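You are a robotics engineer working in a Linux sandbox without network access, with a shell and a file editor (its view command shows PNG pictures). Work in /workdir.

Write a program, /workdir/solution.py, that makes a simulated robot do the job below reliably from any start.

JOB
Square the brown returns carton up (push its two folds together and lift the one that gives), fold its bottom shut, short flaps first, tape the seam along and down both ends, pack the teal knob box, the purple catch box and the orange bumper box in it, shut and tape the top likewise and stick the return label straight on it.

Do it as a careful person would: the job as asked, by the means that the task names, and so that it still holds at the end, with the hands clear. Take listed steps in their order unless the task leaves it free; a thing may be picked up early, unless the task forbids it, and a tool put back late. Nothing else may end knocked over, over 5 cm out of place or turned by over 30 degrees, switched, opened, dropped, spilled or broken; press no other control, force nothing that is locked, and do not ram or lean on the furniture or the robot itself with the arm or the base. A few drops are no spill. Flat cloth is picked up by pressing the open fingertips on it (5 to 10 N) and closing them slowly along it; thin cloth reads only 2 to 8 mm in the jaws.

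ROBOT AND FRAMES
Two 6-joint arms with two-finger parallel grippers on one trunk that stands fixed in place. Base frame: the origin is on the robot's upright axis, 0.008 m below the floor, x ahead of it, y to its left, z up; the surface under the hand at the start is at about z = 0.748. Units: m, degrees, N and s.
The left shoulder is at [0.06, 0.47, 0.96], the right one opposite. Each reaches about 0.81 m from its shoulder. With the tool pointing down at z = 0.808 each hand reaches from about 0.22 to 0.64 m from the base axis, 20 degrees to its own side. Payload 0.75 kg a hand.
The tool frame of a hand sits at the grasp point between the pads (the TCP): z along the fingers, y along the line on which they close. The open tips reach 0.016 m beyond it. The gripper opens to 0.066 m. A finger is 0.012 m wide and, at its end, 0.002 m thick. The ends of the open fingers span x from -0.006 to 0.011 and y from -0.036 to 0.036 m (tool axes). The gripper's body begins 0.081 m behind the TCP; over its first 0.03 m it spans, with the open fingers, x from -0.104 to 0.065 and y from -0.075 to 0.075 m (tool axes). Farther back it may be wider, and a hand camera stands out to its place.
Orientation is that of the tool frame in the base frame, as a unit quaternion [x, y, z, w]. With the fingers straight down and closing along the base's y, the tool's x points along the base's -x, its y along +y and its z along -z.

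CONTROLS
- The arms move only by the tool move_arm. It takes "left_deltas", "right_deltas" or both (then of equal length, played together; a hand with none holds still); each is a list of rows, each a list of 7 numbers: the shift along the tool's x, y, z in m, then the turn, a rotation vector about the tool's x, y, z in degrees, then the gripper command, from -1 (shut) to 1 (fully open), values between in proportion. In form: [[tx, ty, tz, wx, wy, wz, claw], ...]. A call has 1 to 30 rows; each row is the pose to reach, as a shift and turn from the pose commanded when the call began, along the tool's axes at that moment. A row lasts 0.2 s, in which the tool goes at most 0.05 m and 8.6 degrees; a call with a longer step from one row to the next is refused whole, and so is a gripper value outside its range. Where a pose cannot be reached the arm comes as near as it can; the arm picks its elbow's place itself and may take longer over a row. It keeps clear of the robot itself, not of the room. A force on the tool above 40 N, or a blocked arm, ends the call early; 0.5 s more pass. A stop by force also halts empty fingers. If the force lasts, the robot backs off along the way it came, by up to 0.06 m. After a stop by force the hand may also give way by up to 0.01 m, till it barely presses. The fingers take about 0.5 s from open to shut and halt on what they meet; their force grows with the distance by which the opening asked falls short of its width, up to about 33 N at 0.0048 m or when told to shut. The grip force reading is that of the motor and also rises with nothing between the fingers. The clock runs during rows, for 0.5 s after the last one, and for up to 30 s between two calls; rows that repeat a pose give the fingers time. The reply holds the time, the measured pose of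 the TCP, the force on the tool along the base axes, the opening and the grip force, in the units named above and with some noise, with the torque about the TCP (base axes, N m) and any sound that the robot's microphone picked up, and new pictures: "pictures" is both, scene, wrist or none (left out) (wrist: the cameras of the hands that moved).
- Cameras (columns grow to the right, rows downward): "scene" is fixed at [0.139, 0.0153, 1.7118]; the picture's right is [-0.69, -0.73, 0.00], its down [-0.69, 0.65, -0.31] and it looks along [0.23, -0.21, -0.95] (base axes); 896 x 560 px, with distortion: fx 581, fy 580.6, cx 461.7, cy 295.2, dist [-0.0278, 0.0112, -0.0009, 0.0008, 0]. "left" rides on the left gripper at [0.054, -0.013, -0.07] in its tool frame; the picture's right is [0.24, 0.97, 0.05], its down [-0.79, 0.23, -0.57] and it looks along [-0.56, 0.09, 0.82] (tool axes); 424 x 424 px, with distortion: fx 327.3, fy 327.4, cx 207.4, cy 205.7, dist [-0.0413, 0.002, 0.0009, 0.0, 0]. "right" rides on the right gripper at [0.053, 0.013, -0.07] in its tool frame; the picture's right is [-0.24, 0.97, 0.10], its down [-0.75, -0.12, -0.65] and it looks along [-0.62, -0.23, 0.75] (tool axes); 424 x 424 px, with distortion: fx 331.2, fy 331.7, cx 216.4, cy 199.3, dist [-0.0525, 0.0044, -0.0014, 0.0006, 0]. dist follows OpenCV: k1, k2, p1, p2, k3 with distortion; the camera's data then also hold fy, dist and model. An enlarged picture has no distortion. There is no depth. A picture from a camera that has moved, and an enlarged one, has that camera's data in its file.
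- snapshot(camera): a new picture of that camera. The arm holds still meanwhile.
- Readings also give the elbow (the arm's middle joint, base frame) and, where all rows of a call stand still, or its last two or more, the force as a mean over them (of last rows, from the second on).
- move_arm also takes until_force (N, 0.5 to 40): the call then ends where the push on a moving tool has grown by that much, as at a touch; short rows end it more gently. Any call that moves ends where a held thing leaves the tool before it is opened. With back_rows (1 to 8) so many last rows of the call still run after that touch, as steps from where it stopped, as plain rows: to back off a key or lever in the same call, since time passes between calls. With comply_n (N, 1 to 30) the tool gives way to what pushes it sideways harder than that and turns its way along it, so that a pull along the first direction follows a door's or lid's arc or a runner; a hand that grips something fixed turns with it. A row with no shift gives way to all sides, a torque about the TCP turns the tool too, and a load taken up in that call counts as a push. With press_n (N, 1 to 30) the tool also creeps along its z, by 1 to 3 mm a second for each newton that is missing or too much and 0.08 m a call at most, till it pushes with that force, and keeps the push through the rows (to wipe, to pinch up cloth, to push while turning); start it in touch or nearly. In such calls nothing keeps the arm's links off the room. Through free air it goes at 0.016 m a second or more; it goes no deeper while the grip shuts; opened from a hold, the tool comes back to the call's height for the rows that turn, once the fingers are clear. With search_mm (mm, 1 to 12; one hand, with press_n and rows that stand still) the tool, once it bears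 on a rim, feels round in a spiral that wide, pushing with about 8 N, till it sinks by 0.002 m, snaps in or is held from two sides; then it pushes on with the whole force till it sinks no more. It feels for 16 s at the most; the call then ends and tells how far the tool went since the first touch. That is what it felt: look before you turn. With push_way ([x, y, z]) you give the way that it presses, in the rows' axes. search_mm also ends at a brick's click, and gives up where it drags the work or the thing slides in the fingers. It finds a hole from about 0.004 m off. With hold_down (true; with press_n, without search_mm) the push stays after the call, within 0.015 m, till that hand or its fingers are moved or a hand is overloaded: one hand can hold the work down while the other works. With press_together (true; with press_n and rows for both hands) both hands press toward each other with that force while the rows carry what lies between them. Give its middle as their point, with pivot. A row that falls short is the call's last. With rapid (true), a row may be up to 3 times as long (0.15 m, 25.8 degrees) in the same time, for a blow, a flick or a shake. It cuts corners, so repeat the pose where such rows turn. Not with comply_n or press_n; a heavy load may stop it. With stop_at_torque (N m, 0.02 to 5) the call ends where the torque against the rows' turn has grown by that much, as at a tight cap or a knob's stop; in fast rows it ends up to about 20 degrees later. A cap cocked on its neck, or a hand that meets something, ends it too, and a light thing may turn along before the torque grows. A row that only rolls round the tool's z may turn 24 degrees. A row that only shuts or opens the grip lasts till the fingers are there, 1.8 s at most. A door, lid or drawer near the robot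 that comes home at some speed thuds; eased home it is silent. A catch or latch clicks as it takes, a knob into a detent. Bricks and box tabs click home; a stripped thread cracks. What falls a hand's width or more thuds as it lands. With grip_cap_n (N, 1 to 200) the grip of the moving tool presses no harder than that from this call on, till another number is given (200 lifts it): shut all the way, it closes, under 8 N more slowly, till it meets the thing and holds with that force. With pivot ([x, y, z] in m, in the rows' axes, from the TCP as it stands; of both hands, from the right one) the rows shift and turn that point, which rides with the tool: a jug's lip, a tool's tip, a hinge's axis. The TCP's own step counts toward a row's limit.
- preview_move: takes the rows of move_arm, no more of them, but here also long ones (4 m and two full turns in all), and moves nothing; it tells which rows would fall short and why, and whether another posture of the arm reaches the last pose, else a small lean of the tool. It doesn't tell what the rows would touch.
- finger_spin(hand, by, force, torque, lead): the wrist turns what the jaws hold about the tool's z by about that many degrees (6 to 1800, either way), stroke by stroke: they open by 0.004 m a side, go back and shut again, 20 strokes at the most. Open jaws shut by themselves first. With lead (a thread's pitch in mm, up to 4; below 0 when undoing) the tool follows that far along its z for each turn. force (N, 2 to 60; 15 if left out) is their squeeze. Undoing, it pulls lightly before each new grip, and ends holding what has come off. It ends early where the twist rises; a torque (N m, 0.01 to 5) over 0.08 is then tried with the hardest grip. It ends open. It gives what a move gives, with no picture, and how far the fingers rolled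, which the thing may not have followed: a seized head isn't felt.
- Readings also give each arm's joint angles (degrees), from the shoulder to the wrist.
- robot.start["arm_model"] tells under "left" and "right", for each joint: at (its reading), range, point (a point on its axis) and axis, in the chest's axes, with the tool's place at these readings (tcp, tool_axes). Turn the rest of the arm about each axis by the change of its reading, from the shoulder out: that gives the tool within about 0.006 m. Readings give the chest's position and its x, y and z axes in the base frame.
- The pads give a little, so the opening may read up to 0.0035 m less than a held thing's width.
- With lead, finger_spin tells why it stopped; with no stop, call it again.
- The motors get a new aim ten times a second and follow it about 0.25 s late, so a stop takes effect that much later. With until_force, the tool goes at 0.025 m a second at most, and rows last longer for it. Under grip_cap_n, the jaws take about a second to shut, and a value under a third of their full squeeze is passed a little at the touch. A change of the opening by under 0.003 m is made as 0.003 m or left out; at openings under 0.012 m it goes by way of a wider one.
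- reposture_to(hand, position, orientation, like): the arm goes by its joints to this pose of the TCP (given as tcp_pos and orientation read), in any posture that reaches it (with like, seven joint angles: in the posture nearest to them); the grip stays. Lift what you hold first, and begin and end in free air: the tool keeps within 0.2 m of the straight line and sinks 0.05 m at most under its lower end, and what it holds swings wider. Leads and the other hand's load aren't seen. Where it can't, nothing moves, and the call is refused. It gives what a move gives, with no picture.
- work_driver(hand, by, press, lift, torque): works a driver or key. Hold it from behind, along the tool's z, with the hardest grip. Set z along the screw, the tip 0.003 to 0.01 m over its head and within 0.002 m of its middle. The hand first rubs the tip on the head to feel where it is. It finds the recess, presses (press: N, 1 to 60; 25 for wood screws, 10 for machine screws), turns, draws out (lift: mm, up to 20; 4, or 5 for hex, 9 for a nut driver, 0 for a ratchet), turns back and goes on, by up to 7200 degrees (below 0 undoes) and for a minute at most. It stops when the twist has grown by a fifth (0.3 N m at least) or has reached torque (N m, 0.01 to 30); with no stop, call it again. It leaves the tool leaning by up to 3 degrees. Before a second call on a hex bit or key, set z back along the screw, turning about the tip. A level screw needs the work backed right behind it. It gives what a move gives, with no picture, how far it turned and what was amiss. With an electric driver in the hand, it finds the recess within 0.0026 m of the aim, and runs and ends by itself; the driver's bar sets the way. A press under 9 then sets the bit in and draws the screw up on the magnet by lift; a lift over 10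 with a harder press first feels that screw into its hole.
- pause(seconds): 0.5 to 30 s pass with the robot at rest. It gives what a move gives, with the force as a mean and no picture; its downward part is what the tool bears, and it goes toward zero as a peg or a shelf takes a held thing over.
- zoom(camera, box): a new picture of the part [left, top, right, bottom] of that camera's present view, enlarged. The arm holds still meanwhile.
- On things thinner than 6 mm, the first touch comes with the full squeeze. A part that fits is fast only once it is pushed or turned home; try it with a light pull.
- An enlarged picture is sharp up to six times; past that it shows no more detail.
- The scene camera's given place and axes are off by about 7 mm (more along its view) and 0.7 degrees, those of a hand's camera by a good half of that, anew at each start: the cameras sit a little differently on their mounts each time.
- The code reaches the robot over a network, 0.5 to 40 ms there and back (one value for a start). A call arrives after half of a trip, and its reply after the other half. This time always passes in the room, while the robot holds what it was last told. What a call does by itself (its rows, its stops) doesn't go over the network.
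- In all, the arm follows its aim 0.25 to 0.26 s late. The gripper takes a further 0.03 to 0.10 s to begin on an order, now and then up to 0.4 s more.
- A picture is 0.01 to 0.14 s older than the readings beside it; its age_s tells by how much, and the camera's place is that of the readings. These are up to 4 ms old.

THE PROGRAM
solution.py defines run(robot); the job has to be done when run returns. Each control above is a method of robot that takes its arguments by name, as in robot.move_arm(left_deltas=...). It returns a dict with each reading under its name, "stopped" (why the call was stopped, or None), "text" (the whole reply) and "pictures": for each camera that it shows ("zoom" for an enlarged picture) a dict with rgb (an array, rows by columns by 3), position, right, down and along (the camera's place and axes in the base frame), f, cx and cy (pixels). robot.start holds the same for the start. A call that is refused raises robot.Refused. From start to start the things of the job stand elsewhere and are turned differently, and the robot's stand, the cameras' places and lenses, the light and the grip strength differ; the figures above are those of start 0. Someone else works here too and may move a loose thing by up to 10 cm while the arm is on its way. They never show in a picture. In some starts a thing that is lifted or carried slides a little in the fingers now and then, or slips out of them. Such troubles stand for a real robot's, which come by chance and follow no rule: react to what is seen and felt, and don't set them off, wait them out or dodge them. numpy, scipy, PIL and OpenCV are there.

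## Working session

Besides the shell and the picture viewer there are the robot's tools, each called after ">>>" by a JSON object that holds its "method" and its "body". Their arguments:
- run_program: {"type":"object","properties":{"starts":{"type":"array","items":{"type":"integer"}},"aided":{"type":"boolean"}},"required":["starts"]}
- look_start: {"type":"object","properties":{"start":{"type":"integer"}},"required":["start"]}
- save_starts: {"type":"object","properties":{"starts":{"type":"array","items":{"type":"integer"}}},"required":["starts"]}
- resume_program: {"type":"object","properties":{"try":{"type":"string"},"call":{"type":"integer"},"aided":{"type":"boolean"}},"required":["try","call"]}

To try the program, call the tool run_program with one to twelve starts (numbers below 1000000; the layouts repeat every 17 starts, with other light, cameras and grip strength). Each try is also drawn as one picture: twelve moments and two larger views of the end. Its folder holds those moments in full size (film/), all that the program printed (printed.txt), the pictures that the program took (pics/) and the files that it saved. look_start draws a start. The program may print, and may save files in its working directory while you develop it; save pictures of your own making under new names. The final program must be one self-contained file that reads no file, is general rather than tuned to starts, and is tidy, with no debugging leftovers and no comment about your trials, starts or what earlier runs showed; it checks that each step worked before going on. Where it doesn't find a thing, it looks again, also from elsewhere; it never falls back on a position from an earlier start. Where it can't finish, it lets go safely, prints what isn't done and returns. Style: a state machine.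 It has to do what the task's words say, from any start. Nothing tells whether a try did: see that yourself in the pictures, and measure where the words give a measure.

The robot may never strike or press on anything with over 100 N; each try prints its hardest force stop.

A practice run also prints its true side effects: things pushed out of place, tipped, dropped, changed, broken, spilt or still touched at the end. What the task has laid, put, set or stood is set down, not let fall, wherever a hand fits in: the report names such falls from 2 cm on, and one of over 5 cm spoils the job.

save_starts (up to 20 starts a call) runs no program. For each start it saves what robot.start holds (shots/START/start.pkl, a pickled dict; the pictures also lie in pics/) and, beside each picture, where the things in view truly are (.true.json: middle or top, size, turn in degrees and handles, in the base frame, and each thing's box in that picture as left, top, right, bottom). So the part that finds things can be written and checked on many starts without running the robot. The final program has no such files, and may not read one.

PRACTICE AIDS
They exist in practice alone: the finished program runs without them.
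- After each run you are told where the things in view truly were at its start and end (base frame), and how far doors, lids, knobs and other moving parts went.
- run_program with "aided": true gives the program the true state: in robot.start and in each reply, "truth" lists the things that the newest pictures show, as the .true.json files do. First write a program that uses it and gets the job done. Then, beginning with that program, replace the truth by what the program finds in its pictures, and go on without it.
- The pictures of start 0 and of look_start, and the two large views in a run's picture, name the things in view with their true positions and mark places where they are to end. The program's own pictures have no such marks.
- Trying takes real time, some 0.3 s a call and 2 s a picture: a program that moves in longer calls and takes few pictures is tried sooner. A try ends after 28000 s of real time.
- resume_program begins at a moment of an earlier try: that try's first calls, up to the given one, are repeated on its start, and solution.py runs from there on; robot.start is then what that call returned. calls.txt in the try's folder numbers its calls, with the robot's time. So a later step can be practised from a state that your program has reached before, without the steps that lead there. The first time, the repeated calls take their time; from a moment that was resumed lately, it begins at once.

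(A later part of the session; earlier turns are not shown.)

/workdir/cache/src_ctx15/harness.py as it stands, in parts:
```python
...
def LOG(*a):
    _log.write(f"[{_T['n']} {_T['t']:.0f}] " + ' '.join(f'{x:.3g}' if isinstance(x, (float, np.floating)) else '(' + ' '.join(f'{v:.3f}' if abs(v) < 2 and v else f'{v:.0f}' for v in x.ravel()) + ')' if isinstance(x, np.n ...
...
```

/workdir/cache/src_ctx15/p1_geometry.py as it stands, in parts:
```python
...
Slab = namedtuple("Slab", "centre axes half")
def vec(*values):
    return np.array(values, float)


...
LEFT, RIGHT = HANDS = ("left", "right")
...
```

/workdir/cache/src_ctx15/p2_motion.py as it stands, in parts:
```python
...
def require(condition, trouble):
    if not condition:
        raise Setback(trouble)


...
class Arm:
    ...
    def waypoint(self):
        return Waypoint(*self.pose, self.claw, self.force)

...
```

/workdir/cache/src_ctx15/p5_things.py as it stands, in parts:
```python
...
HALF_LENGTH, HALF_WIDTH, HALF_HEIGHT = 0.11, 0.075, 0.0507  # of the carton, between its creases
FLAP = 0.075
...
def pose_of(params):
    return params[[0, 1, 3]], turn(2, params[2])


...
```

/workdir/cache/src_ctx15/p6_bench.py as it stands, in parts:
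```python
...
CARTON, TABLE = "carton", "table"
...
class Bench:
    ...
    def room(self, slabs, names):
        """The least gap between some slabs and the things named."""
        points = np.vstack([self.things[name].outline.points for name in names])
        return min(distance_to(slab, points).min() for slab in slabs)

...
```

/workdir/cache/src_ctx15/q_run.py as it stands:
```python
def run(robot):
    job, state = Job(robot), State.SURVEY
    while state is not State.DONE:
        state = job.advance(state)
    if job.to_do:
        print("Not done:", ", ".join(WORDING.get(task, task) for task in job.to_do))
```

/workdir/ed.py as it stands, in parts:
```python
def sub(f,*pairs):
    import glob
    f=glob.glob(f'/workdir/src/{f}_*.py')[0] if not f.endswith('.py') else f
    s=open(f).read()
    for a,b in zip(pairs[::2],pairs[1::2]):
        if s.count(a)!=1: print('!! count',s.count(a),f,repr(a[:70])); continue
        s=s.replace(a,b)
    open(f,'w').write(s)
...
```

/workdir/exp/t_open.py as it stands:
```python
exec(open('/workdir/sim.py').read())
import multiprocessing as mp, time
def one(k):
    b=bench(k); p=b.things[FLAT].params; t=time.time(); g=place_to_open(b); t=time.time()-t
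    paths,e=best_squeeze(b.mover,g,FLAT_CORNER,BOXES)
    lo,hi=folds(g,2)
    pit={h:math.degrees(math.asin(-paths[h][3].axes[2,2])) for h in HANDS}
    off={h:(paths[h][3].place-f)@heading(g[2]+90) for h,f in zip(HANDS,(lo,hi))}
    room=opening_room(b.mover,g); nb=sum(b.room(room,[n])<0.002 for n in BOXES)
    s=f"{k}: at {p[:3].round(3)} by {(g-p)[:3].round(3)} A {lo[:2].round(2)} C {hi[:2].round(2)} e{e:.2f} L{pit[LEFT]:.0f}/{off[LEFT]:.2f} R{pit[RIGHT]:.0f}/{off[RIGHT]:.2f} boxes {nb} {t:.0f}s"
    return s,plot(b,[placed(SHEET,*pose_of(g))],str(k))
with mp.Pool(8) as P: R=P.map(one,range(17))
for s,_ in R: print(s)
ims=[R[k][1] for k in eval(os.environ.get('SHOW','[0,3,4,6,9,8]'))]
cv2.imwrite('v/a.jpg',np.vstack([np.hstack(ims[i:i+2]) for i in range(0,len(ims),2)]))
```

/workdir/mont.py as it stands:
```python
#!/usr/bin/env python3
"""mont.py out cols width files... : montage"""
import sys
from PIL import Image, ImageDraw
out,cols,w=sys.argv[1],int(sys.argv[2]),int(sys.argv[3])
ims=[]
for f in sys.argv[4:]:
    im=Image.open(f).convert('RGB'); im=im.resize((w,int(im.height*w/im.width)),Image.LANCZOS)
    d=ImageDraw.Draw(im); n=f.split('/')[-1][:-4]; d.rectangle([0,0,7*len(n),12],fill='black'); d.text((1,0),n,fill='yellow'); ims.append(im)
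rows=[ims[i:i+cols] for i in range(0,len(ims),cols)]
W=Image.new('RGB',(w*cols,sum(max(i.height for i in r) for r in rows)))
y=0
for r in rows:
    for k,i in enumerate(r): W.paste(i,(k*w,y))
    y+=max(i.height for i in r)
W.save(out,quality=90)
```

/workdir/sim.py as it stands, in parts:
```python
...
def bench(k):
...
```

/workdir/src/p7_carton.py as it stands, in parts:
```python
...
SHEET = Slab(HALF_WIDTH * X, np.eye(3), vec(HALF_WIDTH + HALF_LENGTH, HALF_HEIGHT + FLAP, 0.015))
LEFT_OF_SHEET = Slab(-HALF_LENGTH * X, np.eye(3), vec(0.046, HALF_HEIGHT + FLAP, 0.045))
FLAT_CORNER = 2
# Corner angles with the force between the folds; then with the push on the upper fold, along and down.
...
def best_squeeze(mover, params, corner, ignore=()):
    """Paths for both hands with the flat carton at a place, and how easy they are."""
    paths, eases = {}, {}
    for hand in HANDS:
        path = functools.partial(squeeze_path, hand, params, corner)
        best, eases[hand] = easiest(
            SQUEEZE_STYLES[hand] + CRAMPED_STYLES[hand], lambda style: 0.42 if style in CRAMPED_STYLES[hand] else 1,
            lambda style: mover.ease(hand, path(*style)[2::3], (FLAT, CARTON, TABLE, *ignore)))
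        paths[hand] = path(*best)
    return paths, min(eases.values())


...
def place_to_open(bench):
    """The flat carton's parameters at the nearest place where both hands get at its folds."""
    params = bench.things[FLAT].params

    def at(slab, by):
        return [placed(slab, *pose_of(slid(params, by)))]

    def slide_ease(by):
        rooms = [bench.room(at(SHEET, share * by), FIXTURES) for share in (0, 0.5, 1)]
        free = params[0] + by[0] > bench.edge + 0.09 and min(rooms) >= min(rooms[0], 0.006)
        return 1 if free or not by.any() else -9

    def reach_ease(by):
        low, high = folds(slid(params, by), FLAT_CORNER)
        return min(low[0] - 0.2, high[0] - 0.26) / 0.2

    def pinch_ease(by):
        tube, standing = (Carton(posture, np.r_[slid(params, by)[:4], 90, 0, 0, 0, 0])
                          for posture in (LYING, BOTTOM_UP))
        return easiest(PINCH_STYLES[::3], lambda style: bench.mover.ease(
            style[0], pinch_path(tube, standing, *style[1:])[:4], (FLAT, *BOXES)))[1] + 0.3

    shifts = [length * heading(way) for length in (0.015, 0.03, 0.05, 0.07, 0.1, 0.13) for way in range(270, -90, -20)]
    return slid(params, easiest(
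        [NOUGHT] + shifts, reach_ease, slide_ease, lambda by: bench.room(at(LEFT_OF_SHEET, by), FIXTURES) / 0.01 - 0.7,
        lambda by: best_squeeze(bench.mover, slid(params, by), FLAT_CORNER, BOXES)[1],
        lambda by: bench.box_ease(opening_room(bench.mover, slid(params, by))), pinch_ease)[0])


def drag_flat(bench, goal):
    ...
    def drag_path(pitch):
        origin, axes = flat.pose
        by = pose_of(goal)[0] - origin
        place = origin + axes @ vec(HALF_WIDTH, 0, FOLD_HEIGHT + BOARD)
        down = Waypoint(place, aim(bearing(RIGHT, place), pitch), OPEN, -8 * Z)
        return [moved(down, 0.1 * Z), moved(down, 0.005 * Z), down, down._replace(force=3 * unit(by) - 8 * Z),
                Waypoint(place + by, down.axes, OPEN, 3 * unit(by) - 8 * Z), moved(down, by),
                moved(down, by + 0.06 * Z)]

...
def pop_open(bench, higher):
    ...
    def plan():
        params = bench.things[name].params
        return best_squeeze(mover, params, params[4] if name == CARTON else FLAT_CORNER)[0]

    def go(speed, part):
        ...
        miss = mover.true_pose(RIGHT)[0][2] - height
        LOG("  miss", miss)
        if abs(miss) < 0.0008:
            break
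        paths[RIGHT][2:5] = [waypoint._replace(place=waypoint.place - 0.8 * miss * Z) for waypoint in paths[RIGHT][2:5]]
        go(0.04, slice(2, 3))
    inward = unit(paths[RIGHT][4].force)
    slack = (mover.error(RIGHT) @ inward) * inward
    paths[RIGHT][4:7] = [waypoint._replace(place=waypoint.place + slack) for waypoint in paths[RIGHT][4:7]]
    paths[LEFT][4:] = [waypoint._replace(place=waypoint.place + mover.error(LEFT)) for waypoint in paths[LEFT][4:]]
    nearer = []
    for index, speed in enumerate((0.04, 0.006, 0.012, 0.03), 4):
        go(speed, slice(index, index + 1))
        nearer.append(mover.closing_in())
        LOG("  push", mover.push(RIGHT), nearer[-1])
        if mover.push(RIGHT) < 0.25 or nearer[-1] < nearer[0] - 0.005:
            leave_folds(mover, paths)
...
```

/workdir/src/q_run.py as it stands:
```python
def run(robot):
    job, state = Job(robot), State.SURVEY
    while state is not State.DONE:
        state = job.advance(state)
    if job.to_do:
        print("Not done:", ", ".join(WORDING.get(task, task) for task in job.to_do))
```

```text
truly, at the start (base frame, m): brown returns carton middle [0.319, -0.143, 0.752], turned -79.0 degrees; teal knob box middle [0.265, 0.038, 0.768], turned 31.0 degrees; brown returns carton inside top [0.275, -0.151, 0.828], turned -79.0 degrees; purple catch box middle [0.44, 0.148, 0.767], turned -107.0 degrees; orange bumper box middle [0.31, 0.184, 0.765], turned -117.0 degrees; return label middle [0.561, 0.104, 0.825], turned -99.0 degrees; brown returns carton left wall middle [0.312, -0.109, 0.758], turned to 2.0 degrees (shut 90.0, open 0.0); brown returns carton left bottom flap middle [0.229, -0.124, 0.758], turned to 0.0 degrees (shut 90.0, open 0.0); brown returns carton front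 bottom flap middle [0.232, -0.16, 0.752], turned to 0.0 degrees (shut 90.0, open 0.0); brown returns carton back wall middle [0.347, -0.29, 0.761], turned to 178.0 degrees (shut 90.0, open 0.0); brown returns carton left top flap middle [0.396, -0.093, 0.758], turned to 0.0 degrees (shut 90.0, open 0.0); brown returns carton back bottom flap middle [0.26, -0.307, 0.761], turned to 0.0 degrees (shut 90.0, open 0.0); brown returns carton front top flap middle [0.406, -0.126, 0.752], turned to 0.0 degrees (shut 90.0, open 0.0); brown returns carton back top flap middle [0.434, -0.274, 0.761], turned to 0.0 degrees (shut 90.0, open 0.0); door panel middle [0.321, 0.315, 0.765], turned -19.0 degrees; label feeder middle [0.587, 0.1, 0.787], turned -99.0 degrees
truly, at the end (base frame, m): brown returns carton middle [0.329, -0.103, 0.752], turned -79.0 degrees; teal knob box middle [0.463, 0.044, 0.768], turned 93.0 degrees; purple catch box middle [0.44, 0.148, 0.767], turned -107.0 degrees; orange bumper box middle [0.31, 0.184, 0.765], turned -117.0 degrees; return label middle [0.561, 0.104, 0.825], turned -99.0 degrees; brown returns carton left wall middle [0.308, 0.01, 0.828], turned to 92.6 degrees (shut 90.0, open 0.0); brown returns carton left bottom flap middle [0.224, -0.007, 0.828], turned to 1.3 degrees (shut 90.0, open 0.0); brown returns carton left top flap middle [0.391, 0.026, 0.828], turned to -0.0 degrees (shut 90.0, open 0.0); brown returns carton back wall middle [0.328, -0.096, 0.905], turned to 87.4 degrees (shut 90.0, open 0.0); brown returns carton back bottom flap middle [0.241, -0.113, 0.905], turned to -0.3 degrees (shut 90.0, open 0.0); brown returns carton back top flap middle [0.415, -0.08, 0.905], turned to 0.0 degrees (shut 90.0, open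 0.0); door panel middle [0.321, 0.315, 0.765], turned -19.0 degrees; brown returns carton right bottom flap middle [0.266, -0.226, 0.828], turned to 0.0 degrees (shut 90.0, open 0.0); brown returns carton front bottom flap middle [0.242, -0.12, 0.752], turned to 0.0 degrees (shut 90.0, open 0.0); brown returns carton right wall middle [0.35, -0.21, 0.829], turned to 92.6 degrees (shut 90.0, open 0.0); brown returns carton front top flap middle [0.417, -0.087, 0.752], turned to 0.1 degrees (shut 90.0, open 0.0)
truly, parts that move: brown returns carton left wall turns from 90 (shut) to 0 (open) degrees: 2 at the start, 2 to 135 on the way, 92.6 at the end; brown returns carton left bottom flap turns from 90 (shut) to 0 (open) degrees: 0 at the start, 0 to 1.4 on the way, 1.3 at the end; brown returns carton front bottom flap turns from 90 (shut) to 0 (open) degrees: 0 at the start, 0 to 0 on the way, 0 at the end; brown returns carton back wall turns from 90 (shut) to 0 (open) degrees: 178 at the start, 45 to 178 on the way, 87.4 at the end; brown returns carton left top flap turns from 90 (shut) to 0 (open) degrees: 0 at the start, 0 to 0 on the way, -0 at the end; brown returns carton back bottom flap turns from 90 (shut) to 0 (open) degrees: 0 at the start, -0.3 to 0 on the way, -0.3 at the end; brown returns carton front top flap turns from 90 (shut) to 0 (open) degrees: 0 at the start, 0 to 0.1 on the way, 0.1 at the end; brown returns carton back top flap turns from 90 (shut) to 0 (open) degrees: 0 at the start, 0 to 0 on the way, 0 at the end

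start 304: the program ran to its end; ended at 189 s after 87 calls; force stops 0; side effects: none; picture: runs/097_start304/film.png
truly, at the start (base frame, m): brown returns carton middle [0.355, -0.209, 0.735], turned -89.0 degrees; teal knob box middle [0.283, -0.061, 0.752], turned -6.0 degrees; brown returns carton inside top [0.31, -0.21, 0.812], turned -89.0 degrees; purple catch box middle [0.351, 0.066, 0.751], turned 96.0 degrees; orange bumper box middle [0.232, 0.035, 0.749], turned 102.0 degrees; return label middle [0.474, 0.025, 0.808], turned -89.0 degrees; brown returns carton back wall middle [0.359, -0.358, 0.744], turned to 178.0 degrees (shut 90.0, open 0.0); brown returns carton back top flap middle [0.448, -0.356, 0.744], turned to 0.0 degrees (shut 90.0, open 0.0); brown returns carton left wall middle [0.354, -0.173, 0.742], turned to 2.0 degrees (shut 90.0, open 0.0); brown returns carton back bottom flap middle [0.27, -0.361, 0.744], turned to 0.0 degrees (shut 90.0, open 0.0); brown returns carton front top flap middle [0.444, -0.206, 0.735], turned to 0.0 degrees (shut 90.0, open 0.0); brown returns carton left top flap middle [0.439, -0.171, 0.742], turned to 0.0 degrees (shut 90.0, open 0.0); brown returns carton front bottom flap middle [0.266, -0.211, 0.735], turned to 0.0 degrees (shut 90.0, open 0.0); brown returns carton left bottom flap middle [0.269, -0.176, 0.742], turned to 0.0 degrees (shut 90.0, open 0.0); door panel middle [0.26, 0.189, 0.748], turned 1.0 degrees; carton leaflet middle [0.661, -0.276, 0.866], turned -89.0 degrees
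truly, at the end (base frame, m): brown returns carton middle [0.349, -0.206, 0.735], turned -91.0 degrees; teal knob box middle [0.525, -0.376, 0.752], turned -97.0 degrees; purple catch box middle [0.351, 0.066, 0.751], turned 96.0 degrees; orange bumper box middle [0.232, 0.035, 0.749], turned 102.0 degrees; return label middle [0.474, 0.025, 0.808], turned -89.0 degrees; brown returns carton left bottom flap middle [0.265, -0.09, 0.812], turned to -0.0 degrees (shut 90.0, open 0.0); brown returns carton back bottom flap middle [0.26, -0.198, 0.889], turned to 0.0 degrees (shut 90.0, open 0.0); brown returns carton right bottom flap middle [0.263, -0.314, 0.812], turned to 0.0 degrees (shut 90.0, open 0.0); brown returns carton left wall middle [0.35, -0.091, 0.812], turned to 92.7 degrees (shut 90.0, open 0.0); brown returns carton right wall middle [0.348, -0.314, 0.812], turned to 92.7 degrees (shut 90.0, open 0.0); brown returns carton back wall middle [0.349, -0.199, 0.889], turned to 87.3 degrees (shut 90.0, open 0.0); brown returns carton right top flap middle [0.433, -0.315, 0.812], turned to 0.0 degrees (shut 90.0, open 0.0); door panel middle [0.26, 0.189, 0.748], turned 1.0 degrees; brown returns carton back top flap middle [0.438, -0.2, 0.889], turned to -1.3 degrees (shut 90.0, open 0.0); brown returns carton left top flap middle [0.435, -0.092, 0.812], turned to 1.3 degrees (shut 90.0, open 0.0); red tape gun middle [0.386, -0.567, 0.762], turned 34.0 degrees
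truly, parts that move: brown returns carton back wall turns from 90 (shut) to 0 (open) degrees: 178 at the start, 45 to 178 on the way, 87.3 at the end; brown returns carton back top flap turns from 90 (shut) to 0 (open) degrees: 0 at the start, -6.8 to 0 on the way, -1.3 at the end; brown returns carton left wall turns from 90 (shut) to 0 (open) degrees: 2 at the start, 2 to 135 on the way, 92.7 at the end; brown returns carton back bottom flap turns from 90 (shut) to 0 (open) degrees: 0 at the start, 0 to 0 on the way, 0 at the end; brown returns carton front top flap turns from 90 (shut) to 0 (open) degrees: 0 at the start, 0 to 0 on the way, 0 at the end; brown returns carton left top flap turns from 90 (shut) to 0 (open) degrees: 0 at the start, 0 to 1.3 on the way, 1.3 at the end; brown returns carton front bottom flap turns from 90 (shut) to 0 (open) degrees: 0 at the start, 0 to 1 on the way, 1 at the end; brown returns carton left bottom flap turns from 90 (shut) to 0 (open) degrees: 0 at the start, 0 to 0 on the way, -0 at the end

start 303: the program ran to its end; ended at 180 s after 86 calls; force stops 0; side effects: none; picture: runs/097_start303/film.png
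truly, at the start (base frame, m): brown returns carton middle [0.415, -0.106, 0.744], turned -89.0 degrees; teal knob box middle [0.327, 0.061, 0.761], turned -16.0 degrees; brown returns carton inside top [0.371, -0.107, 0.821], turned -89.0 degrees; purple catch box middle [0.414, 0.151, 0.76], turned 84.0 degrees; orange bumper box middle [0.304, 0.163, 0.758], turned -74.0 degrees; return label middle [0.534, 0.127, 0.818], turned -89.0 degrees; brown returns carton back bottom flap middle [0.33, -0.258, 0.753], turned to 0.0 degrees (shut 90.0, open 0.0); brown returns carton back wall middle [0.419, -0.256, 0.753], turned to 178.0 degrees (shut 90.0, open 0.0); brown returns carton front bottom flap middle [0.326, -0.108, 0.744], turned to 0.0 degrees (shut 90.0, open 0.0); brown returns carton left bottom flap middle [0.329, -0.073, 0.751], turned to 0.0 degrees (shut 90.0, open 0.0); brown returns carton left wall middle [0.414, -0.071, 0.751], turned to 2.0 degrees (shut 90.0, open 0.0); brown returns carton back top flap middle [0.508, -0.254, 0.753], turned to 0.0 degrees (shut 90.0, open 0.0); brown returns carton front top flap middle [0.504, -0.104, 0.744], turned to 0.0 degrees (shut 90.0, open 0.0); brown returns carton left top flap middle [0.499, -0.069, 0.751], turned to 0.0 degrees (shut 90.0, open 0.0); door panel middle [0.32, 0.292, 0.758], turned 1.0 degrees; door panel middle [0.456, 0.295, 0.758], turned 1.0 degrees
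truly, at the end (base frame, m): brown returns carton middle [0.408, -0.104, 0.744], turned -91.0 degrees; teal knob box middle [0.581, -0.107, 0.761], turned -76.0 degrees; brown returns carton inside top [0.363, -0.103, 0.821], turned -91.0 degrees; purple catch box middle [0.414, 0.151, 0.76], turned 84.0 degrees; orange bumper box middle [0.304, 0.163, 0.758], turned -74.0 degrees; return label middle [0.534, 0.127, 0.818], turned -89.0 degrees; brown returns carton left bottom flap middle [0.326, 0.013, 0.821], turned to 0.0 degrees (shut 90.0, open 0.0); brown returns carton back bottom flap middle [0.319, -0.095, 0.898], turned to 0.0 degrees (shut 90.0, open 0.0); brown returns carton left wall middle [0.411, 0.011, 0.821], turned to 92.7 degrees (shut 90.0, open 0.0); brown returns carton back wall middle [0.408, -0.097, 0.898], turned to 87.3 degrees (shut 90.0, open 0.0); brown returns carton left top flap middle [0.496, 0.008, 0.821], turned to 1.3 degrees (shut 90.0, open 0.0); brown returns carton right bottom flap middle [0.32, -0.21, 0.821], turned to 0.0 degrees (shut 90.0, open 0.0); brown returns carton back top flap middle [0.497, -0.099, 0.899], turned to -1.3 degrees (shut 90.0, open 0.0); brown returns carton right wall middle [0.405, -0.212, 0.821], turned to 92.7 degrees (shut 90.0, open 0.0); brown returns carton front bottom flap middle [0.319, -0.102, 0.745], turned to 1.3 degrees (shut 90.0, open 0.0); brown returns carton right top flap middle [0.49, -0.214, 0.821], turned to 0.0 degrees (shut 90.0, open 0.0)
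truly, parts that move: brown returns carton back bottom flap turns from 90 (shut) to 0 (open) degrees: 0 at the start, 0 to 0 on the way, 0 at the end; brown returns carton back wall turns from 90 (shut) to 0 (open) degrees: 178 at the start, 45 to 178 on the way, 87.3 at the end; brown returns carton front bottom flap turns from 90 (shut) to 0 (open) degrees: 0 at the start, 0 to 1.3 on the way, 1.3 at the end; brown returns carton left bottom flap turns from 90 (shut) to 0 (open) degrees: 0 at the start, 0 to 0 on the way, 0 at the end; brown returns carton left wall turns from 90 (shut) to 0 (open) degrees: 2 at the start, 2 to 135 on the way, 92.7 at the end; brown returns carton back top flap turns from 90 (shut) to 0 (open) degrees: 0 at the start, -8.2 to 0 on the way, -1.3 at the end; brown returns carton front top flap turns from 90 (shut) to 0 (open) degrees: 0 at the start, 0 to 0 on the way, 0 at the end; brown returns carton left top flap turns from 90 (shut) to 0 (open) degrees: 0 at the start, 0 to 1.3 on the way, 1.3 at the end

start 316: the program ran to its end; ended at 187 s after 83 calls; force stops 0; side effects: none; picture: runs/097_start316/film.png
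truly, at the start (base frame, m): teal knob box middle [0.402, 0.041, 0.764], turned 4.0 degrees; brown returns carton inside top [0.488, -0.126, 0.825], turned -105.0 degrees; purple catch box middle [0.544, 0.079, 0.763], turned -51.0 degrees; orange bumper box middle [0.406, 0.161, 0.761], turned -22.0 degrees; return label middle [0.656, 0.113, 0.822], turned -89.0 degrees; brown returns carton back bottom flap middle [0.406, -0.259, 0.758], turned to 0.0 degrees (shut 90.0, open 0.0); brown returns carton right bottom flap middle [0.401, -0.294, 0.751], turned to -0.0 degrees (shut 90.0, open 0.0); brown returns carton back wall middle [0.492, -0.282, 0.758], turned to 178.0 degrees (shut 90.0, open 0.0); brown returns carton front bottom flap middle [0.445, -0.114, 0.748], turned to 0.0 degrees (shut 90.0, open 0.0); door panel middle [0.396, 0.278, 0.762], turned -9.0 degrees; brown returns carton left bottom flap middle [0.458, -0.081, 0.755], turned to 0.0 degrees (shut 90.0, open 0.0); brown returns carton right wall middle [0.482, -0.316, 0.751], turned to 2.0 degrees (shut 90.0, open 0.0); brown returns carton left wall middle [0.54, -0.103, 0.755], turned to 2.0 degrees (shut 90.0, open 0.0); brown returns carton back top flap middle [0.577, -0.305, 0.758], turned to 0.0 degrees (shut 90.0, open 0.0); brown returns carton right top flap middle [0.564, -0.338, 0.751], turned to -0.0 degrees (shut 90.0, open 0.0); door panel middle [0.546, 0.284, 0.762], turned 4.0 degrees
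truly, at the end (base frame, m): brown returns carton middle [0.458, -0.158, 0.748], turned -106.0 degrees; teal knob box middle [0.385, 0.088, 0.764], turned 64.0 degrees; purple catch box middle [0.544, 0.079, 0.763], turned -51.0 degrees; orange bumper box middle [0.406, 0.161, 0.761], turned -22.0 degrees; return label middle [0.656, 0.113, 0.822], turned -89.0 degrees; brown returns carton left bottom flap middle [0.408, -0.024, 0.825], turned to 0.0 degrees (shut 90.0, open 0.0); brown returns carton back bottom flap middle [0.375, -0.127, 0.902], turned to 0.0 degrees (shut 90.0, open 0.0); brown returns carton left wall middle [0.489, -0.047, 0.825], turned to 92.6 degrees (shut 90.0, open 0.0); brown returns carton back wall middle [0.46, -0.151, 0.902], turned to 87.4 degrees (shut 90.0, open 0.0); brown returns carton front bottom flap middle [0.373, -0.134, 0.748], turned to 0.0 degrees (shut 90.0, open 0.0); brown returns carton left top flap middle [0.571, -0.069, 0.825], turned to 0.0 degrees (shut 90.0, open 0.0); brown returns carton back top flap middle [0.546, -0.175, 0.902], turned to 0.0 degrees (shut 90.0, open 0.0); brown returns carton right bottom flap middle [0.348, -0.239, 0.825], turned to -0.0 degrees (shut 90.0, open 0.0); brown returns carton right wall middle [0.429, -0.262, 0.825], turned to 92.6 degrees (shut 90.0, open 0.0); door panel middle [0.396, 0.278, 0.762], turned -9.0 degrees; brown returns carton front top flap middle [0.544, -0.182, 0.748], turned to 0.0 degrees (shut 90.0, open 0.0)
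truly, parts that move: brown returns carton back bottom flap turns from 90 (shut) to 0 (open) degrees: 0 at the start, 0 to 0 on the way, 0 at the end; brown returns carton right bottom flap turns from 90 (shut) to 0 (open) degrees: -0 at the start, -0 to -0 on the way, -0 at the end; brown returns carton back wall turns from 90 (shut) to 0 (open) degrees: 178 at the start, 45 to 178 on the way, 87.4 at the end; brown returns carton front bottom flap turns from 90 (shut) to 0 (open) degrees: 0 at the start, 0 to 0 on the way, 0 at the end; brown returns carton left bottom flap turns from 90 (shut) to 0 (open) degrees: 0 at the start, 0 to 0 on the way, 0 at the end; brown returns carton right wall turns from 90 (shut) to 0 (open) degrees: 2 at the start, 2 to 135 on the way, 92.6 at the end; brown returns carton left wall turns from 90 (shut) to 0 (open) degrees: 2 at the start, 2 to 135 on the way, 92.6 at the end; brown returns carton back top flap turns from 90 (shut) to 0 (open) degrees: 0 at the start, 0 to 0 on the way, 0 at the end
```

```bash
cd /workdir; ./PP '097*' 4 | cut -c1-150; ./FAILS 097 | cut -c1-200; ./DR '097*'
```

```text
097_247; r0.32 pitch77/51 [-4 14 13]; P19 f20/19 LW2; P21 f21/21 LW6; P22 f15/21 LW13; P7 f7/8 LW29
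097_303; r0.33 pitch78/57 [-4 13 14]; P18 f20/20 LW2; P19 f23/20 LW6; P21 f18/22 LW15; P8 f10/9 LW31
097_304; r0.27 pitch77/58 [-6 19 16]; P22 f26/25 LW2; P24 f27/25 LW7; P26 f18/24 LW14; P8 f9/9 LW30
097_312; r0.30 pitch76/51 [-2 12 14]; P21 f18/21 LW2; P22 f20/22 LW6; P22 f15/23 LW14; P7 f9/9 LW30
097_315; r0.32 pitch77/51 [-5 14 10]; P18 f18/17 LW2; P20 f17/19 LW6; P21 f14/19 LW14; P6 f7/8 LW29
097_316; r0.31 pitch60/52 [-4 16 13]; P14 f21/17 LW3; P16 f23/18 LW8; P16 f16/18 LW15; P4 f15/7 LW24 t2
097_510; r0.35 pitch60/63 [1 6 8]; P21 f10/26 LW4; P23 f8/27 LW8; P24 f4/26 LW17; P7 f8/12 LW31
097_511; r0.35 pitch77/51 [-2 12 14]; P16 f19/16 LW2; P17 f13/17 LW6; P19 f12/19 LW15; P7 f15/9 LW29 t1
097_513; r0.36 pitch76/61 [ 0  8 12]; P20 f15/21 LW2; P22 f16/22 LW6; P22 f10/21 LW15; P9 f5/9 LW30
097_514; r0.34 pitch75/52 [-5 13 13]; P22 f19/23 LW2; P23 f17/21 LW7; P22 f15/19 LW15; P9 f8/8 LW31
097_516; r0.30 pitch77/51 [ 3 -4 -6]; P-1 f8/5 LW2; P19 f26/19 LW2; P21 f26/22 LW2 t2; P24 f23/23 LW2 t5
097_516; r0.31 pitch77/51 [-2 10 11]; P20 f15/21 LW2; P21 f15/22 LW6; P22 f14/21 LW15; P6 f6/8 LW30
097_519; r0.29 pitch77/52 [-5 16 17]; P18 f24/20 LW2; P18 f24/19 LW7; P18 f17/18 LW14; P5 f9/7 LW26 t1
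247 [90 185] TODO ['taping the bottom shut', 'turning over', 'teal knob box', 'purple catch box', 'orange bumper box', 'tapi;
303 [86 180] TODO ['taping the bottom shut', 'turning over', 'teal knob box', 'purple catch box', 'orange bumper box', 'tapi;
304 [87 189] TODO ['taping the bottom shut', 'turning over', 'teal knob box', 'purple catch box', 'orange bumper box', 'tapi;
312 [107 214] TODO ['taping the bottom shut', 'turning over', 'teal knob box', 'purple catch box', 'orange bumper box', 'tap;
315 [86 183] TODO ['taping the bottom shut', 'turning over', 'teal knob box', 'purple catch box', 'orange bumper box', 'tapi;
316 [83 187] TODO ['taping the bottom shut', 'turning over', 'teal knob box', 'purple catch box', 'orange bumper box', 'tapi;
510 [69 141] TODO ['taping the bottom shut', 'turning over', 'teal knob box', 'purple catch box', 'orange bumper box', 'tapi;
511 [79 173] TODO ['taping the bottom shut', 'turning over', 'teal knob box', 'purple catch box', 'orange bumper box', 'tapi;
513 [93 180] TODO ['taping the bottom shut', 'turning over', 'teal knob box', 'purple catch box', 'orange bumper box', 'tapi;
514 [99 204] TODO ['taping the bottom shut', 'turning over', 'teal knob box', 'purple catch box', 'orange bumper box', 'tapi;
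516 [97 172] FAIL pop_open<open_up ('the carton has not opened');[150 268] TODO ['taping the bottom shut', 'turning over', 'teal knob box', 'purple catch box', 'orange bumper box', 'tap;
519 [84 183] TODO ['taping the bottom shut', 'turning over', 'teal knob box', 'purple catch box', 'orange bumper box', 'tapi;
097_247 [0, 30] -> [8, 27] 0.0 | 097_303 [-15, 3] -> [-10, 1] 0.0 | 097_304 [-15, -3] -> [-10, -2] 0.0 | 097_312 [32, 38] -> [37, 36] -1.0 | 097_315 [0, 30] -> [8, 28] 0.0 | Traceback (most recent call last):
  File "/workdir/./DR", line 9, in <module>
    a=re.findall(T,t[:m.start()])[-1]; j=t.find('==== STATE',m.end()); b=re.search(T,t[j:])
      ~~~~~~~~~~~~~~~~~~~~~~~~~~~^^^^
IndexError: list index out of range
```

```bash
cd /workdir && for s in 513 519; do grep -E "drag|flat carton| T \[|STATE" runs/097_start$s/log.txt | cut -c1-135 | awk 'NR<6 || !/ T \[/ || (++n%2==0)'; done
```

```text
[0 0] ==== STATE SURVEY
[28 44] find flat carton (0.322 -0.102 -78 0.740 1.000) 0.459 | [0.32, -0.1, 0.743] -77.0
[28 44] ==== STATE MAKE_ROOM
[28 44] drag (0.049 0.009)
[38 88] T [-1,-1,1] [-1,0,1] | LW=2 [0.32, -0.1, 0.743] y-77.0 t0
[44 99] find flat carton (0.322 -0.102 -78 0.740 1.000) 0.377 | [0.32, -0.1, 0.743] -77.0
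[46 107] ==== STATE OPEN_UP
[50 112] find flat carton (0.372 -0.090 -80 0.740 1.000) 0.366 | [0.371, -0.086, 0.743] -80.0
[54 116] T [0,1,0] [-3,4,-2] | LW=2 [0.37, -0.083, 0.743] y-80.0 t0
[58 119] T [1,1,-1] [-1,0,-1] | LW=2 [0.371, -0.084, 0.743] y-80.0 t0
[62 122] T [2,0,2] [-3,-1,-4] | LW=2 [0.37, -0.083, 0.744] y-80.0 t0
[66 125] T [1,3,0] [-5,6,-3] | LW=2 [0.37, -0.081, 0.743] y-79.0 t0
[70 129] T [0,1,0] [-7,1,-1] | LW=6 [0.37, -0.08, 0.743] y-79.0 t0
[74 134] T [0,0,0] [-5,7,-1] | LW=30 [0.371, -0.08, 0.743] y-79.0 t0
[76 138] ==== STATE SQUARE
[79 143] T [-1,-2,1] [0,-6,-3] | LW=77 [0.37, -0.08, 0.743] y-79.0 t0
[86 150] T [-1,-1,0] [9,-10,5] | BT=-24 LT=32 LW=135 [0.352, -0.094, 0.743] y-91.0 t0
[93 180] ==== STATE SET_IN_PLACE
[0 0] ==== STATE SURVEY
[28 44] find flat carton (0.321 -0.147 -80 0.748 1.000) 0.392 | [0.319, -0.143, 0.752] -79.0
[28 44] ==== STATE MAKE_ROOM
[28 44] drag (0 0.030)
[38 93] T [1,2,-3] [-1,1,-1] | LW=2 [0.319, -0.143, 0.752] y-79.0 t0
[44 106] find flat carton (0.320 -0.146 -80 0.748 1.000) 0.244 | [0.319, -0.143, 0.752] -79.0
[45 114] ==== STATE OPEN_UP
[49 118] find flat carton (0.333 -0.118 -86 0.748 1.000) 0.293 | [0.334, -0.115, 0.752] -86.0
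[53 122] find flat carton (0.337 -0.118 -87 0.748 1.000) 0.268 | [0.334, -0.115, 0.752] -86.0
[57 127] T [2,0,1] [-2,4,0] | LW=2 [0.332, -0.111, 0.752] y-88.0 t0
[61 132] T [1,2,0] [-4,6,2] | LW=7 [0.332, -0.106, 0.752] y-89.0 t0
[65 136] T [4,3,0] [-6,9,1] | LW=26 [0.333, -0.103, 0.754] y-90.0 t1
[67 140] ==== STATE SQUARE
[70 146] T [-3,1,-1] [-1,-2,-2] | LT=2 LW=77 [0.334, -0.104, 0.752] y-90.0 t0
[77 152] T [-3,1,-1] [2,1,5] | LW=135 [0.332, -0.112, 0.752] y-92.0 t0
[84 183] ==== STATE SET_IN_PLACE
```

```bash
cd /workdir && ls runs/097_start513/film | tr '\n' ' '; python3 mont.py v/a.jpg 2 600 $(./PIC 097_513 85 86 | head -1) runs/097_start513/film/$(ls runs/097_start513/film | sed -n 11p) runs/097_start519/film/$(ls runs/097_start519/film | sed -n 7p) runs/097_start519/film/$(ls runs/097_start519/film | sed -n 9p); grep -E "box" runs/097_start519/log.txt | cut -c1-130
```

```text
00_0s.png 01_14s.png 02_20s.png 03_32s.png 04_76s.png 05_88s.png 06_96s.png 07_114s.png 08_129s.png 09_146s.png 10_171s.png 11_180s.png [28 44] find teal knob box (0.268 0.035 31 0.748 1.010) 0.788 | [0.265, 0.038, 0.768] 31.0
[28 44] find purple catch box (0.443 0.144 73 0.748 1.014) 0.739 | [0.44, 0.148, 0.767] -107.0
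[28 44] find orange bumper box (0.313 0.180 62 0.748 1.014) 0.759 | [0.31, 0.184, 0.765] -117.0
[28 44] shift teal knob box (0.195 0.000 60 0 0) 0.688 ['left']
[31 80] find teal knob box (0.268 0.034 31 0.748 1.010) 0.605 | [0.265, 0.038, 0.768] 31.0
[84 183] TODO ['taping the bottom shut', 'turning over', 'teal knob box', 'purple catch box', 'orange bumper box', 'taping the topTraceback (most recent call last):
  File "/workdir/./PIC", line 7, in <module>
    print(*[pics[calls.index(int(c))] for c in sys.argv[2:]])
                 ~~~~~~~~~~~^^^^^^^^
ValueError: 85 is not in list
```

View /workdir/v/a.jpg

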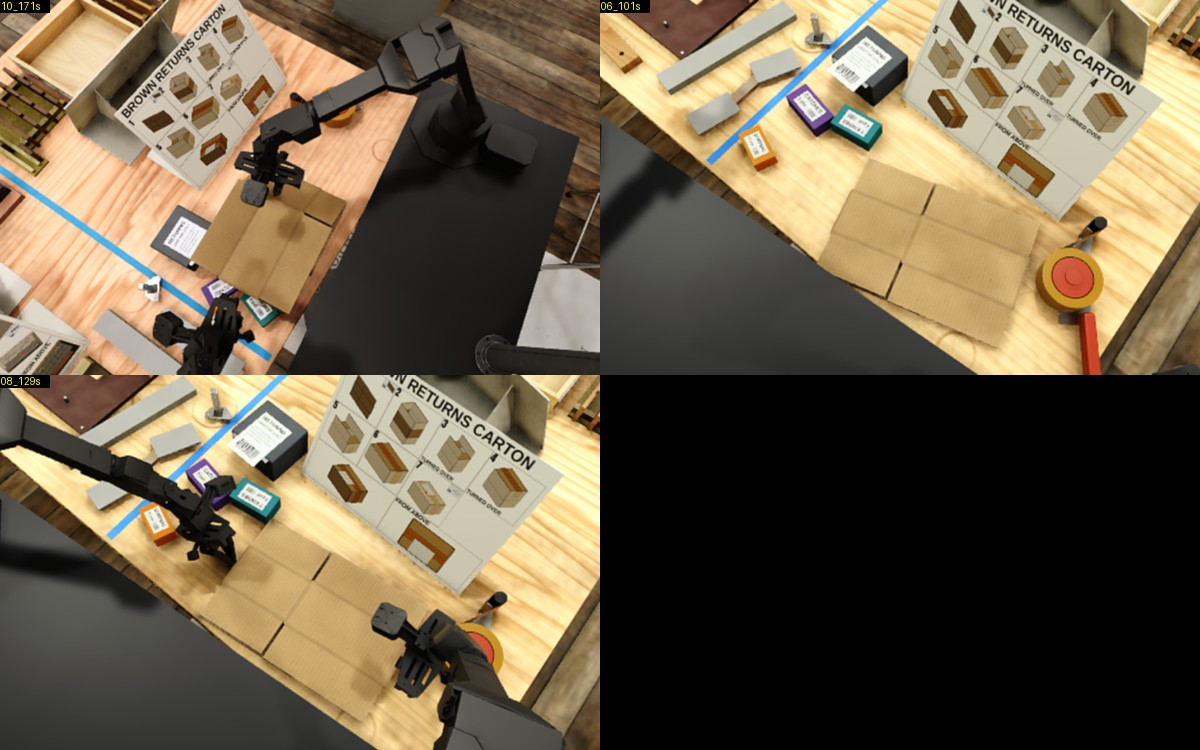

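```bash
cd /workdir && sed -n 1,125p src/p8_boxes.py | grep -n -A42 "^def \(free_spot\|spot_for\|shift_box\|place_for\)" | cut -d- -f2- | head -70; python3 ed.py clear_boxes
```

```text
71:def free_spot(bench, box, suits):
    """The nearest free spot for a box that `suits` rates as good, the hand to take it there, and how easy that is."""
    mover = bench.mover
    neighbours = bench.others(box.name, GUN) + [grown(slab, 0.04) for slab in bench.things[GUN].slabs]
    pick_ease = {(hand, hold): hold_ease(mover, hand, box, hold) for hold in TABLE_HOLDS for hand in HANDS}
    ways = [way for way, ease in pick_ease.items() if ease > min(max(pick_ease.values()) - 0.3, 0.4)]

    def best_way(params):
        return easiest(ways, lambda way: hold_ease(mover, way[0], box, way[1], params))

    def room(params):
        origin, axes = pose_of(params)
        points = origin + level_grid((-1, -1), (1.1, 1.1), 0, 0.4).reshape(-1, 3) * box.slabs[0].half @ axes.T
        inside = min(cv2.pointPolygonTest(bench.own_area, (float(x), float(y)), True) for x, y, _ in points[::5])
        return min(1 + inside / 0.03, (points[:, 0].min() - bench.edge) / 0.01,
                   min(distance_to(slab, np.vstack([points, points + 0.075 * Z])).min() for slab in neighbours) / 0.012)

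    spots = level_grid((-0.21, -0.45), (0.28, 0.22), 0, 0.015).reshape(-1, 3)
    moves = sorted(((*spot[:2], by, 0, 0) for spot in spots for by in range(-90, 91, 30)),
                   key=lambda move: math.hypot(move[0], move[1], move[2] / 2000))
    goal, ease = easiest((box.params + move for move in moves), room, suits, lambda params: best_way(params)[1])
    return goal, best_way(goal)[0][0], ease


95:def shift_box(bench, box, suits, least_ease=0.1):
    """Moves a box to the nearest free spot that `suits` rates as good; returns whether there is one."""
    mover = bench.mover
    goal, hand, ease = free_spot(bench, box, suits)
    LOG("shift", box.name, goal - box.params, ease, [hand])
    if ease < least_ease:
        return False
    pick_box(bench, hand, box, lambda: easiest(TABLE_HOLDS, lambda hold: hold_ease(mover, hand, box, hold),
                                               lambda hold: hold_ease(mover, hand, box, hold, goal))[0])
    mover.travel(**{hand: box_path(box, box.hold, BOX_LIFT, goal, SHUT)})
    set_box_down(bench, hand, box, goal)
    return True


def clear_boxes(bench, slabs, names=BOXES):
    """Moves every box named that reaches into the slabs out of them, if possible to either side of the work."""
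    for name in names:
        box = bench.things[name]

        def suits(params):
            gap = min(distance_to(slab, box.model(params).points).min() for slab in slabs)
            return min(0.3 + gap / 0.02, 0.4 if -0.37 < params[1] < -0.04 else 1)

        if name in bench.mover.obstacles and suits(box.params) < 0.3 and not shift_box(bench, box, suits):
            handed_on = shift_box(bench, box, lambda params: packing_hold(bench.mover, box, params)[1])
            require(handed_on and shift_box(bench, box, suits), f"there is no free spot for the {name}")


def put_box_back(bench, hand):
    box = bench.things[bench.mover.arms[hand].cargo.name]
    bench.mover.travel(**{hand: box_path(box, box.hold, BOX_LIFT, claw=SHUT)})
def clear_boxes(bench, slabs, names=BOXES):
    """Moves every box named that reaches into the slabs out of them, if possible to either side of the work."""
    for name in names:
        box = bench.things[name]

        def suits(params):
            gap = min(distance_to(slab, box.model(params).points).min() for slab in slabs)
            return min(0.3 + gap / 0.02, 0.4 if -0.37 < params[1] < -0.04 else 1)

        if name in bench.mover.obstacles and suits(box.params) < 0.3 and not shift_box(bench, box, suits):
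            handed_on = shift_box(bench, box, lambda params: packing_hold(bench.mover, box, params)[1])
            require(handed_on and shift_box(bench, box, suits), f"there is no free spot for the {name}")
```

```bash
cd /workdir && cat > _e.py <<'EOF'
from ed import *
sub('p7','''LEFT_OF_SHEET = Slab(-HALF_LENGTH * X, np.eye(3), vec(0.046, HALF_HEIGHT + FLAP, 0.045))
''','''# Where the left wall leans out while the creases are bent on: at the least, and with room to spare.
LEFT_OF_SHEET, FAR_LEFT_OF_SHEET = (Slab(-HALF_LENGTH * X, np.eye(3), vec(out, HALF_HEIGHT + FLAP, 0.045))
                                    for out in (0.046, 0.085))
''',
'0.42 if style in CRAMPED','0.35 if style in CRAMPED',
'''    def pinch_ease(by):
        tube,''','''    def lean_ease(by):
        return min(bench.room(at(LEFT_OF_SHEET, by), FIXTURES) / 0.01 - 0.7,
                   bench.room(at(FAR_LEFT_OF_SHEET, by), FIXTURES) / 0.15 + 0.55)

    def pinch_ease(by):
        tube,''',
'''slide_ease, lambda by: bench.room(at(LEFT_OF_SHEET, by), FIXTURES) / 0.01 - 0.7,
''','''slide_ease, lean_ease,
''',
'''        by = pose_of(goal)[0] - origin
''','''        by = pose_of(goal)[0] - origin - 0.005 * X  # a hand that presses down gives outward
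''',
'''        return best_squeeze(mover, params, params[4] if name == CARTON else FLAT_CORNER)[0]
''','''        ways, ease = best_squeeze(mover, params, params[4] if name == CARTON else FLAT_CORNER)
        LOG("  ease", ease)
        require(ease > -0.2 or name == CARTON, "the hands have no room at the carton's folds")
        return ways
''',
'''    paths[RIGHT][4:7] = [waypoint._replace(place=waypoint.place + slack) for waypoint in paths[RIGHT][4:7]]''',
'''    paths[RIGHT][4:8] = [waypoint._replace(place=waypoint.place + slack) for waypoint in paths[RIGHT][4:8]]''')
sub('p8','return min(0.3 + gap / 0.02, 0.4','return min(0.3 + gap / 0.02, 0.36 + gap / 0.05, 0.4')
EOF
./B SET_IN_PLACE; SHOW='[3,6,9,14,15,13]' python3 - < exp/t_open.py | cut -d' ' -f1,2- | sed 's/at \[[^]]*\]//'
```

```text
built
0:  by [ 0.   -0.05  0.  ] A [ 0.33 -0.15] C [ 0.42 -0.5 ] e0.87 L52/-0.00 R70/0.00 boxes 0 5s
1:  by [-0.026 -0.015  0.   ] A [ 0.44 -0.07] C [ 0.42 -0.43] e0.87 L52/-0.01 R78/-0.01 boxes 1 4s
2:  by [ 0.   -0.05  0.  ] A [0.44 0.06] C [ 0.45 -0.31] e0.70 L56/-0.02 R78/0.00 boxes 1 4s
3:  by [-0.01   0.028  0.   ] A [0.29 0.03] C [ 0.37 -0.33] e0.75 L52/-0.00 R78/-0.00 boxes 2 7s
4:  by [0.005 0.014 0.   ] A [0.29 0.07] C [ 0.4  -0.28] e0.60 L52/-0.00 R78/-0.01 boxes 2 5s
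5:  by [-0.049  0.009  0.   ] A [ 0.41 -0.15] C [ 0.39 -0.51] e0.54 L45/-0.02 R78/-0.00 boxes 1 7s
6:  by [0.032 0.038 0.   ] A [ 0.35 -0.04] C [ 0.37 -0.41] e0.65 L52/-0.00 R78/-0.00 boxes 2 3s
7:  by [-0.01   0.028  0.   ] A [0.37 0.01] C [ 0.47 -0.34] e0.73 L52/-0.00 R78/0.00 boxes 2 6s
8:  by [-0.032  0.038  0.   ] A [0.38 0.07] C [ 0.43 -0.3 ] e0.58 L52/0.00 R78/-0.00 boxes 2 6s
9:  by [0.   0.03 0.  ] A [ 0.3  -0.01] C [ 0.37 -0.37] e0.69 L52/-0.00 R78/-0.00 boxes 1 5s
10:  by [-0.098 -0.017  0.   ] A [ 0.46 -0.05] C [ 0.37 -0.41] e0.74 L52/0.00 R62/-0.00 boxes 1 6s
11:  by [-0.043  0.025  0.   ] A [ 0.35 -0.  ] C [ 0.39 -0.37] e0.66 L56/0.00 R78/0.00 boxes 2 5s
12:  by [0. 0. 0.] A [ 0.34 -0.06] C [ 0.4  -0.43] e0.80 L52/0.00 R70/-0.00 boxes 2 6s
13:  by [0. 0. 0.] A [ 0.44 -0.02] C [ 0.41 -0.39] e0.74 L52/-0.00 R62/0.00 boxes 1 4s
14:  by [-0.03  -0.005  0.   ] A [ 0.38 -0.01] C [ 0.39 -0.37] e0.46 L56/0.00 R78/-0.01 boxes 1 3s
15:  by [-0.015 -0.003  0.   ] A [ 0.34 -0.11] C [ 0.34 -0.48] e0.35 L56/-0.01 R78/-0.02 boxes 1 3s
16:  by [0.01  0.011 0.   ] A [ 0.4  -0.01] C [ 0.39 -0.38] e1.00 L52/0.00 R70/-0.00 boxes 1 1s
```

```bash
cd /workdir && python3 wrap.py; ./DRY | cut -c1-170; python3 final.py; wc -l solution.py
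```

```text
 0  1042 cpu 16 
 2 PACK ['l: q3 134 q3=139@0 shoul -4@0b18'] 5  1106 cpu 24 
 4 CREASE_SHORT ['r: q3 92 q2=27@6 purpl 2@6b4'] 0 TAPE ['l: q3 70 q2=47@3 orang 2@3b0 WIND'] 1  1130 cpu 36 
 6 MAKE_ROOM ['l: q3 92 q2=38@1 shoul -0@0b20'] 2 reach right [ -14.692 -17.259 154.417 -174.872 -23.021 169.764] 7 8 PACK ['l: q3 89 q2=36@0 shoul -0@0b20'] 1 reach righ
 8 CREASE_SHORT ['r: q3 96 q2=24@6 purpl 4@6b4'] 0  1110 cpu 33 
 10  1120 cpu 32 
 12  1121 cpu 19 
 14 CREASE_SHORT ['r: q3 97 q2=24@6 purpl 4@6b4'] 0  1085 cpu 26 
 16 CREASE_SHORT ['r: q3 96 q2=28@6 purpl 3@6b4'] 0  1102 cpu 24 
 1  1098 cpu 22 
 3  1127 cpu 26 
 5 CREASE_SHORT ['r: q3 95 q2=27@6 purpl 2@6b4'] 0 TAPE ['l: q3 65 q2=50@3 orang 1@3b0 WIND'] 1  1073 cpu 31 
 7  1121 cpu 29 
 9  1081 cpu 24 
 11  1093 cpu 25 
 13 PACK [] 26 CREASE_SHORT ['r: q3 89 q2=30@6 purpl 2@6b4'] 0 TAPE ['l: q3 62 q2=55@3 orang 3@3b0'] 1  1118 cpu 55 
 15 SET_IN_PLACE [] 21 CREASE_SHORT ['r: q3 96 q2=28@6 purpl 2@6b4'] 0 TAPE ['l: q3 66 q2=51@3 orang 2@3b0 WIND'] 1  1080 cpu 50 
unused local search score
2902 lines; over 130: []
2902 solution.py
```

```bash
cd /workdir && ./DRY "[6]"; cat dry.py | head -50
```

```text
 6 MAKE_ROOM ['l: q3 92 q2=38@1 shoul -0@0b20'] 2 reach right [ -14.692 -17.259 154.417 -174.872 -23.021 169.764] 7 8 PACK ['l: q3 89 q2=36@0 shoul -0@0b20'] 1 reach right [ -14.692 -17.259 154.417 -174.872 -23.021 169.764] 7 8  1127 cpu 16 
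# dry.py k0 step [STOP]: kinematic dry run of the whole job
exec(open('/workdir/sim.py').read())
import traceback
S={}; W={}; IM=[]
def SPOT(*a): pass
def LOG(*a):
    if a[0]=='spot' and S.get(c:=sys._getframe(2).f_code.co_name)!=str(a): S[c]=str(a); print('    spot',sys._getframe(2).f_code.co_name[:4],a[1][:3],round(a[2],1))
    elif a[0]=='shift': print('    shift',a[1][:4],a[2][:3],round(a[3],1),a[4][0])
    elif a[0] in ('reach','pinch'): print('   ',*a)
    elif a[0]=='drag' and a[1].any(): print('   ',*a)
def sighted_grip(b,g): return g
_go=Mover.go
def go(m,speed=0.12,hold=1,**P):
    for h,p in P.items():
        ig=(FLAT,TABLE,CARTON,'unknown')+{'TAKE_GUN':(GUN,),'RETURN_GUN':(GUN,),'TAKE_LABEL':(LABEL,),'PACK':BOXES,'MAKE_ROOM':BOXES,'SET_IN_PLACE':BOXES}.get(state.name,())
        e=m.ease(h,p,ig)
        if e<W.get(h,(0.25,))[0]: W[h]=(e,why(m,h,p,ig))
    _go(m,speed,hold,**P)
Mover.go=go
for k in (eval(sys.argv[1]) if len(sys.argv)>1 else LAYS):
    b=bench(k); job=Job.__new__(Job); job.__init__(Fake()); job.mover,job.bench=b.mover,b; r=b.mover.robot; job.gun_home=job.gun_left_at=b.things[GUN].params; state=State.MAKE_ROOM; print('LAYOUT',k); W.clear(); t0=time.time(); n=0; IM=[plot(b,title=f'{k}')]
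    try:
        while state!=State.DONE:
            t=time.time(); new=getattr(job,state.name.lower())()
            r.warn+=[w[1] for w in W.values()]; W.clear()
            if r.warn or time.time()-t>15: print('   ',state.name,r.warn,round(time.time()-t)); r.warn=[]
            if state.name in('MAKE_ROOM','SET_IN_PLACE') and (not IM or (plot(b)[30:]!=IM[-1][30:]).mean()>0.01): IM.append(plot(b,title=f'{k} {state.name} {job.to_do[0]}'))
            state=new; n+=1; assert n<80
    except Exception as e: print('    FAIL',state.name,r.warn,' < '.join(f.name+':'+str(f.lineno) for f in traceback.extract_tb(e.__traceback__)[:0:-1]),repr(e))
    IM.append(plot(b,title=f'{k} {state.name}'))
    IM=IM[:9]; IM+=[IM[0]*0+255]*(-len(IM)%3); cv2.imwrite(f'v/lay{k}.png',np.vstack([np.hstack([i[:,60:520] for i in IM[j:j+3]]) for j in range(0,len(IM),3)]))
    print('    robot s',round(r.t),'cpu',round(time.time()-t0))
```

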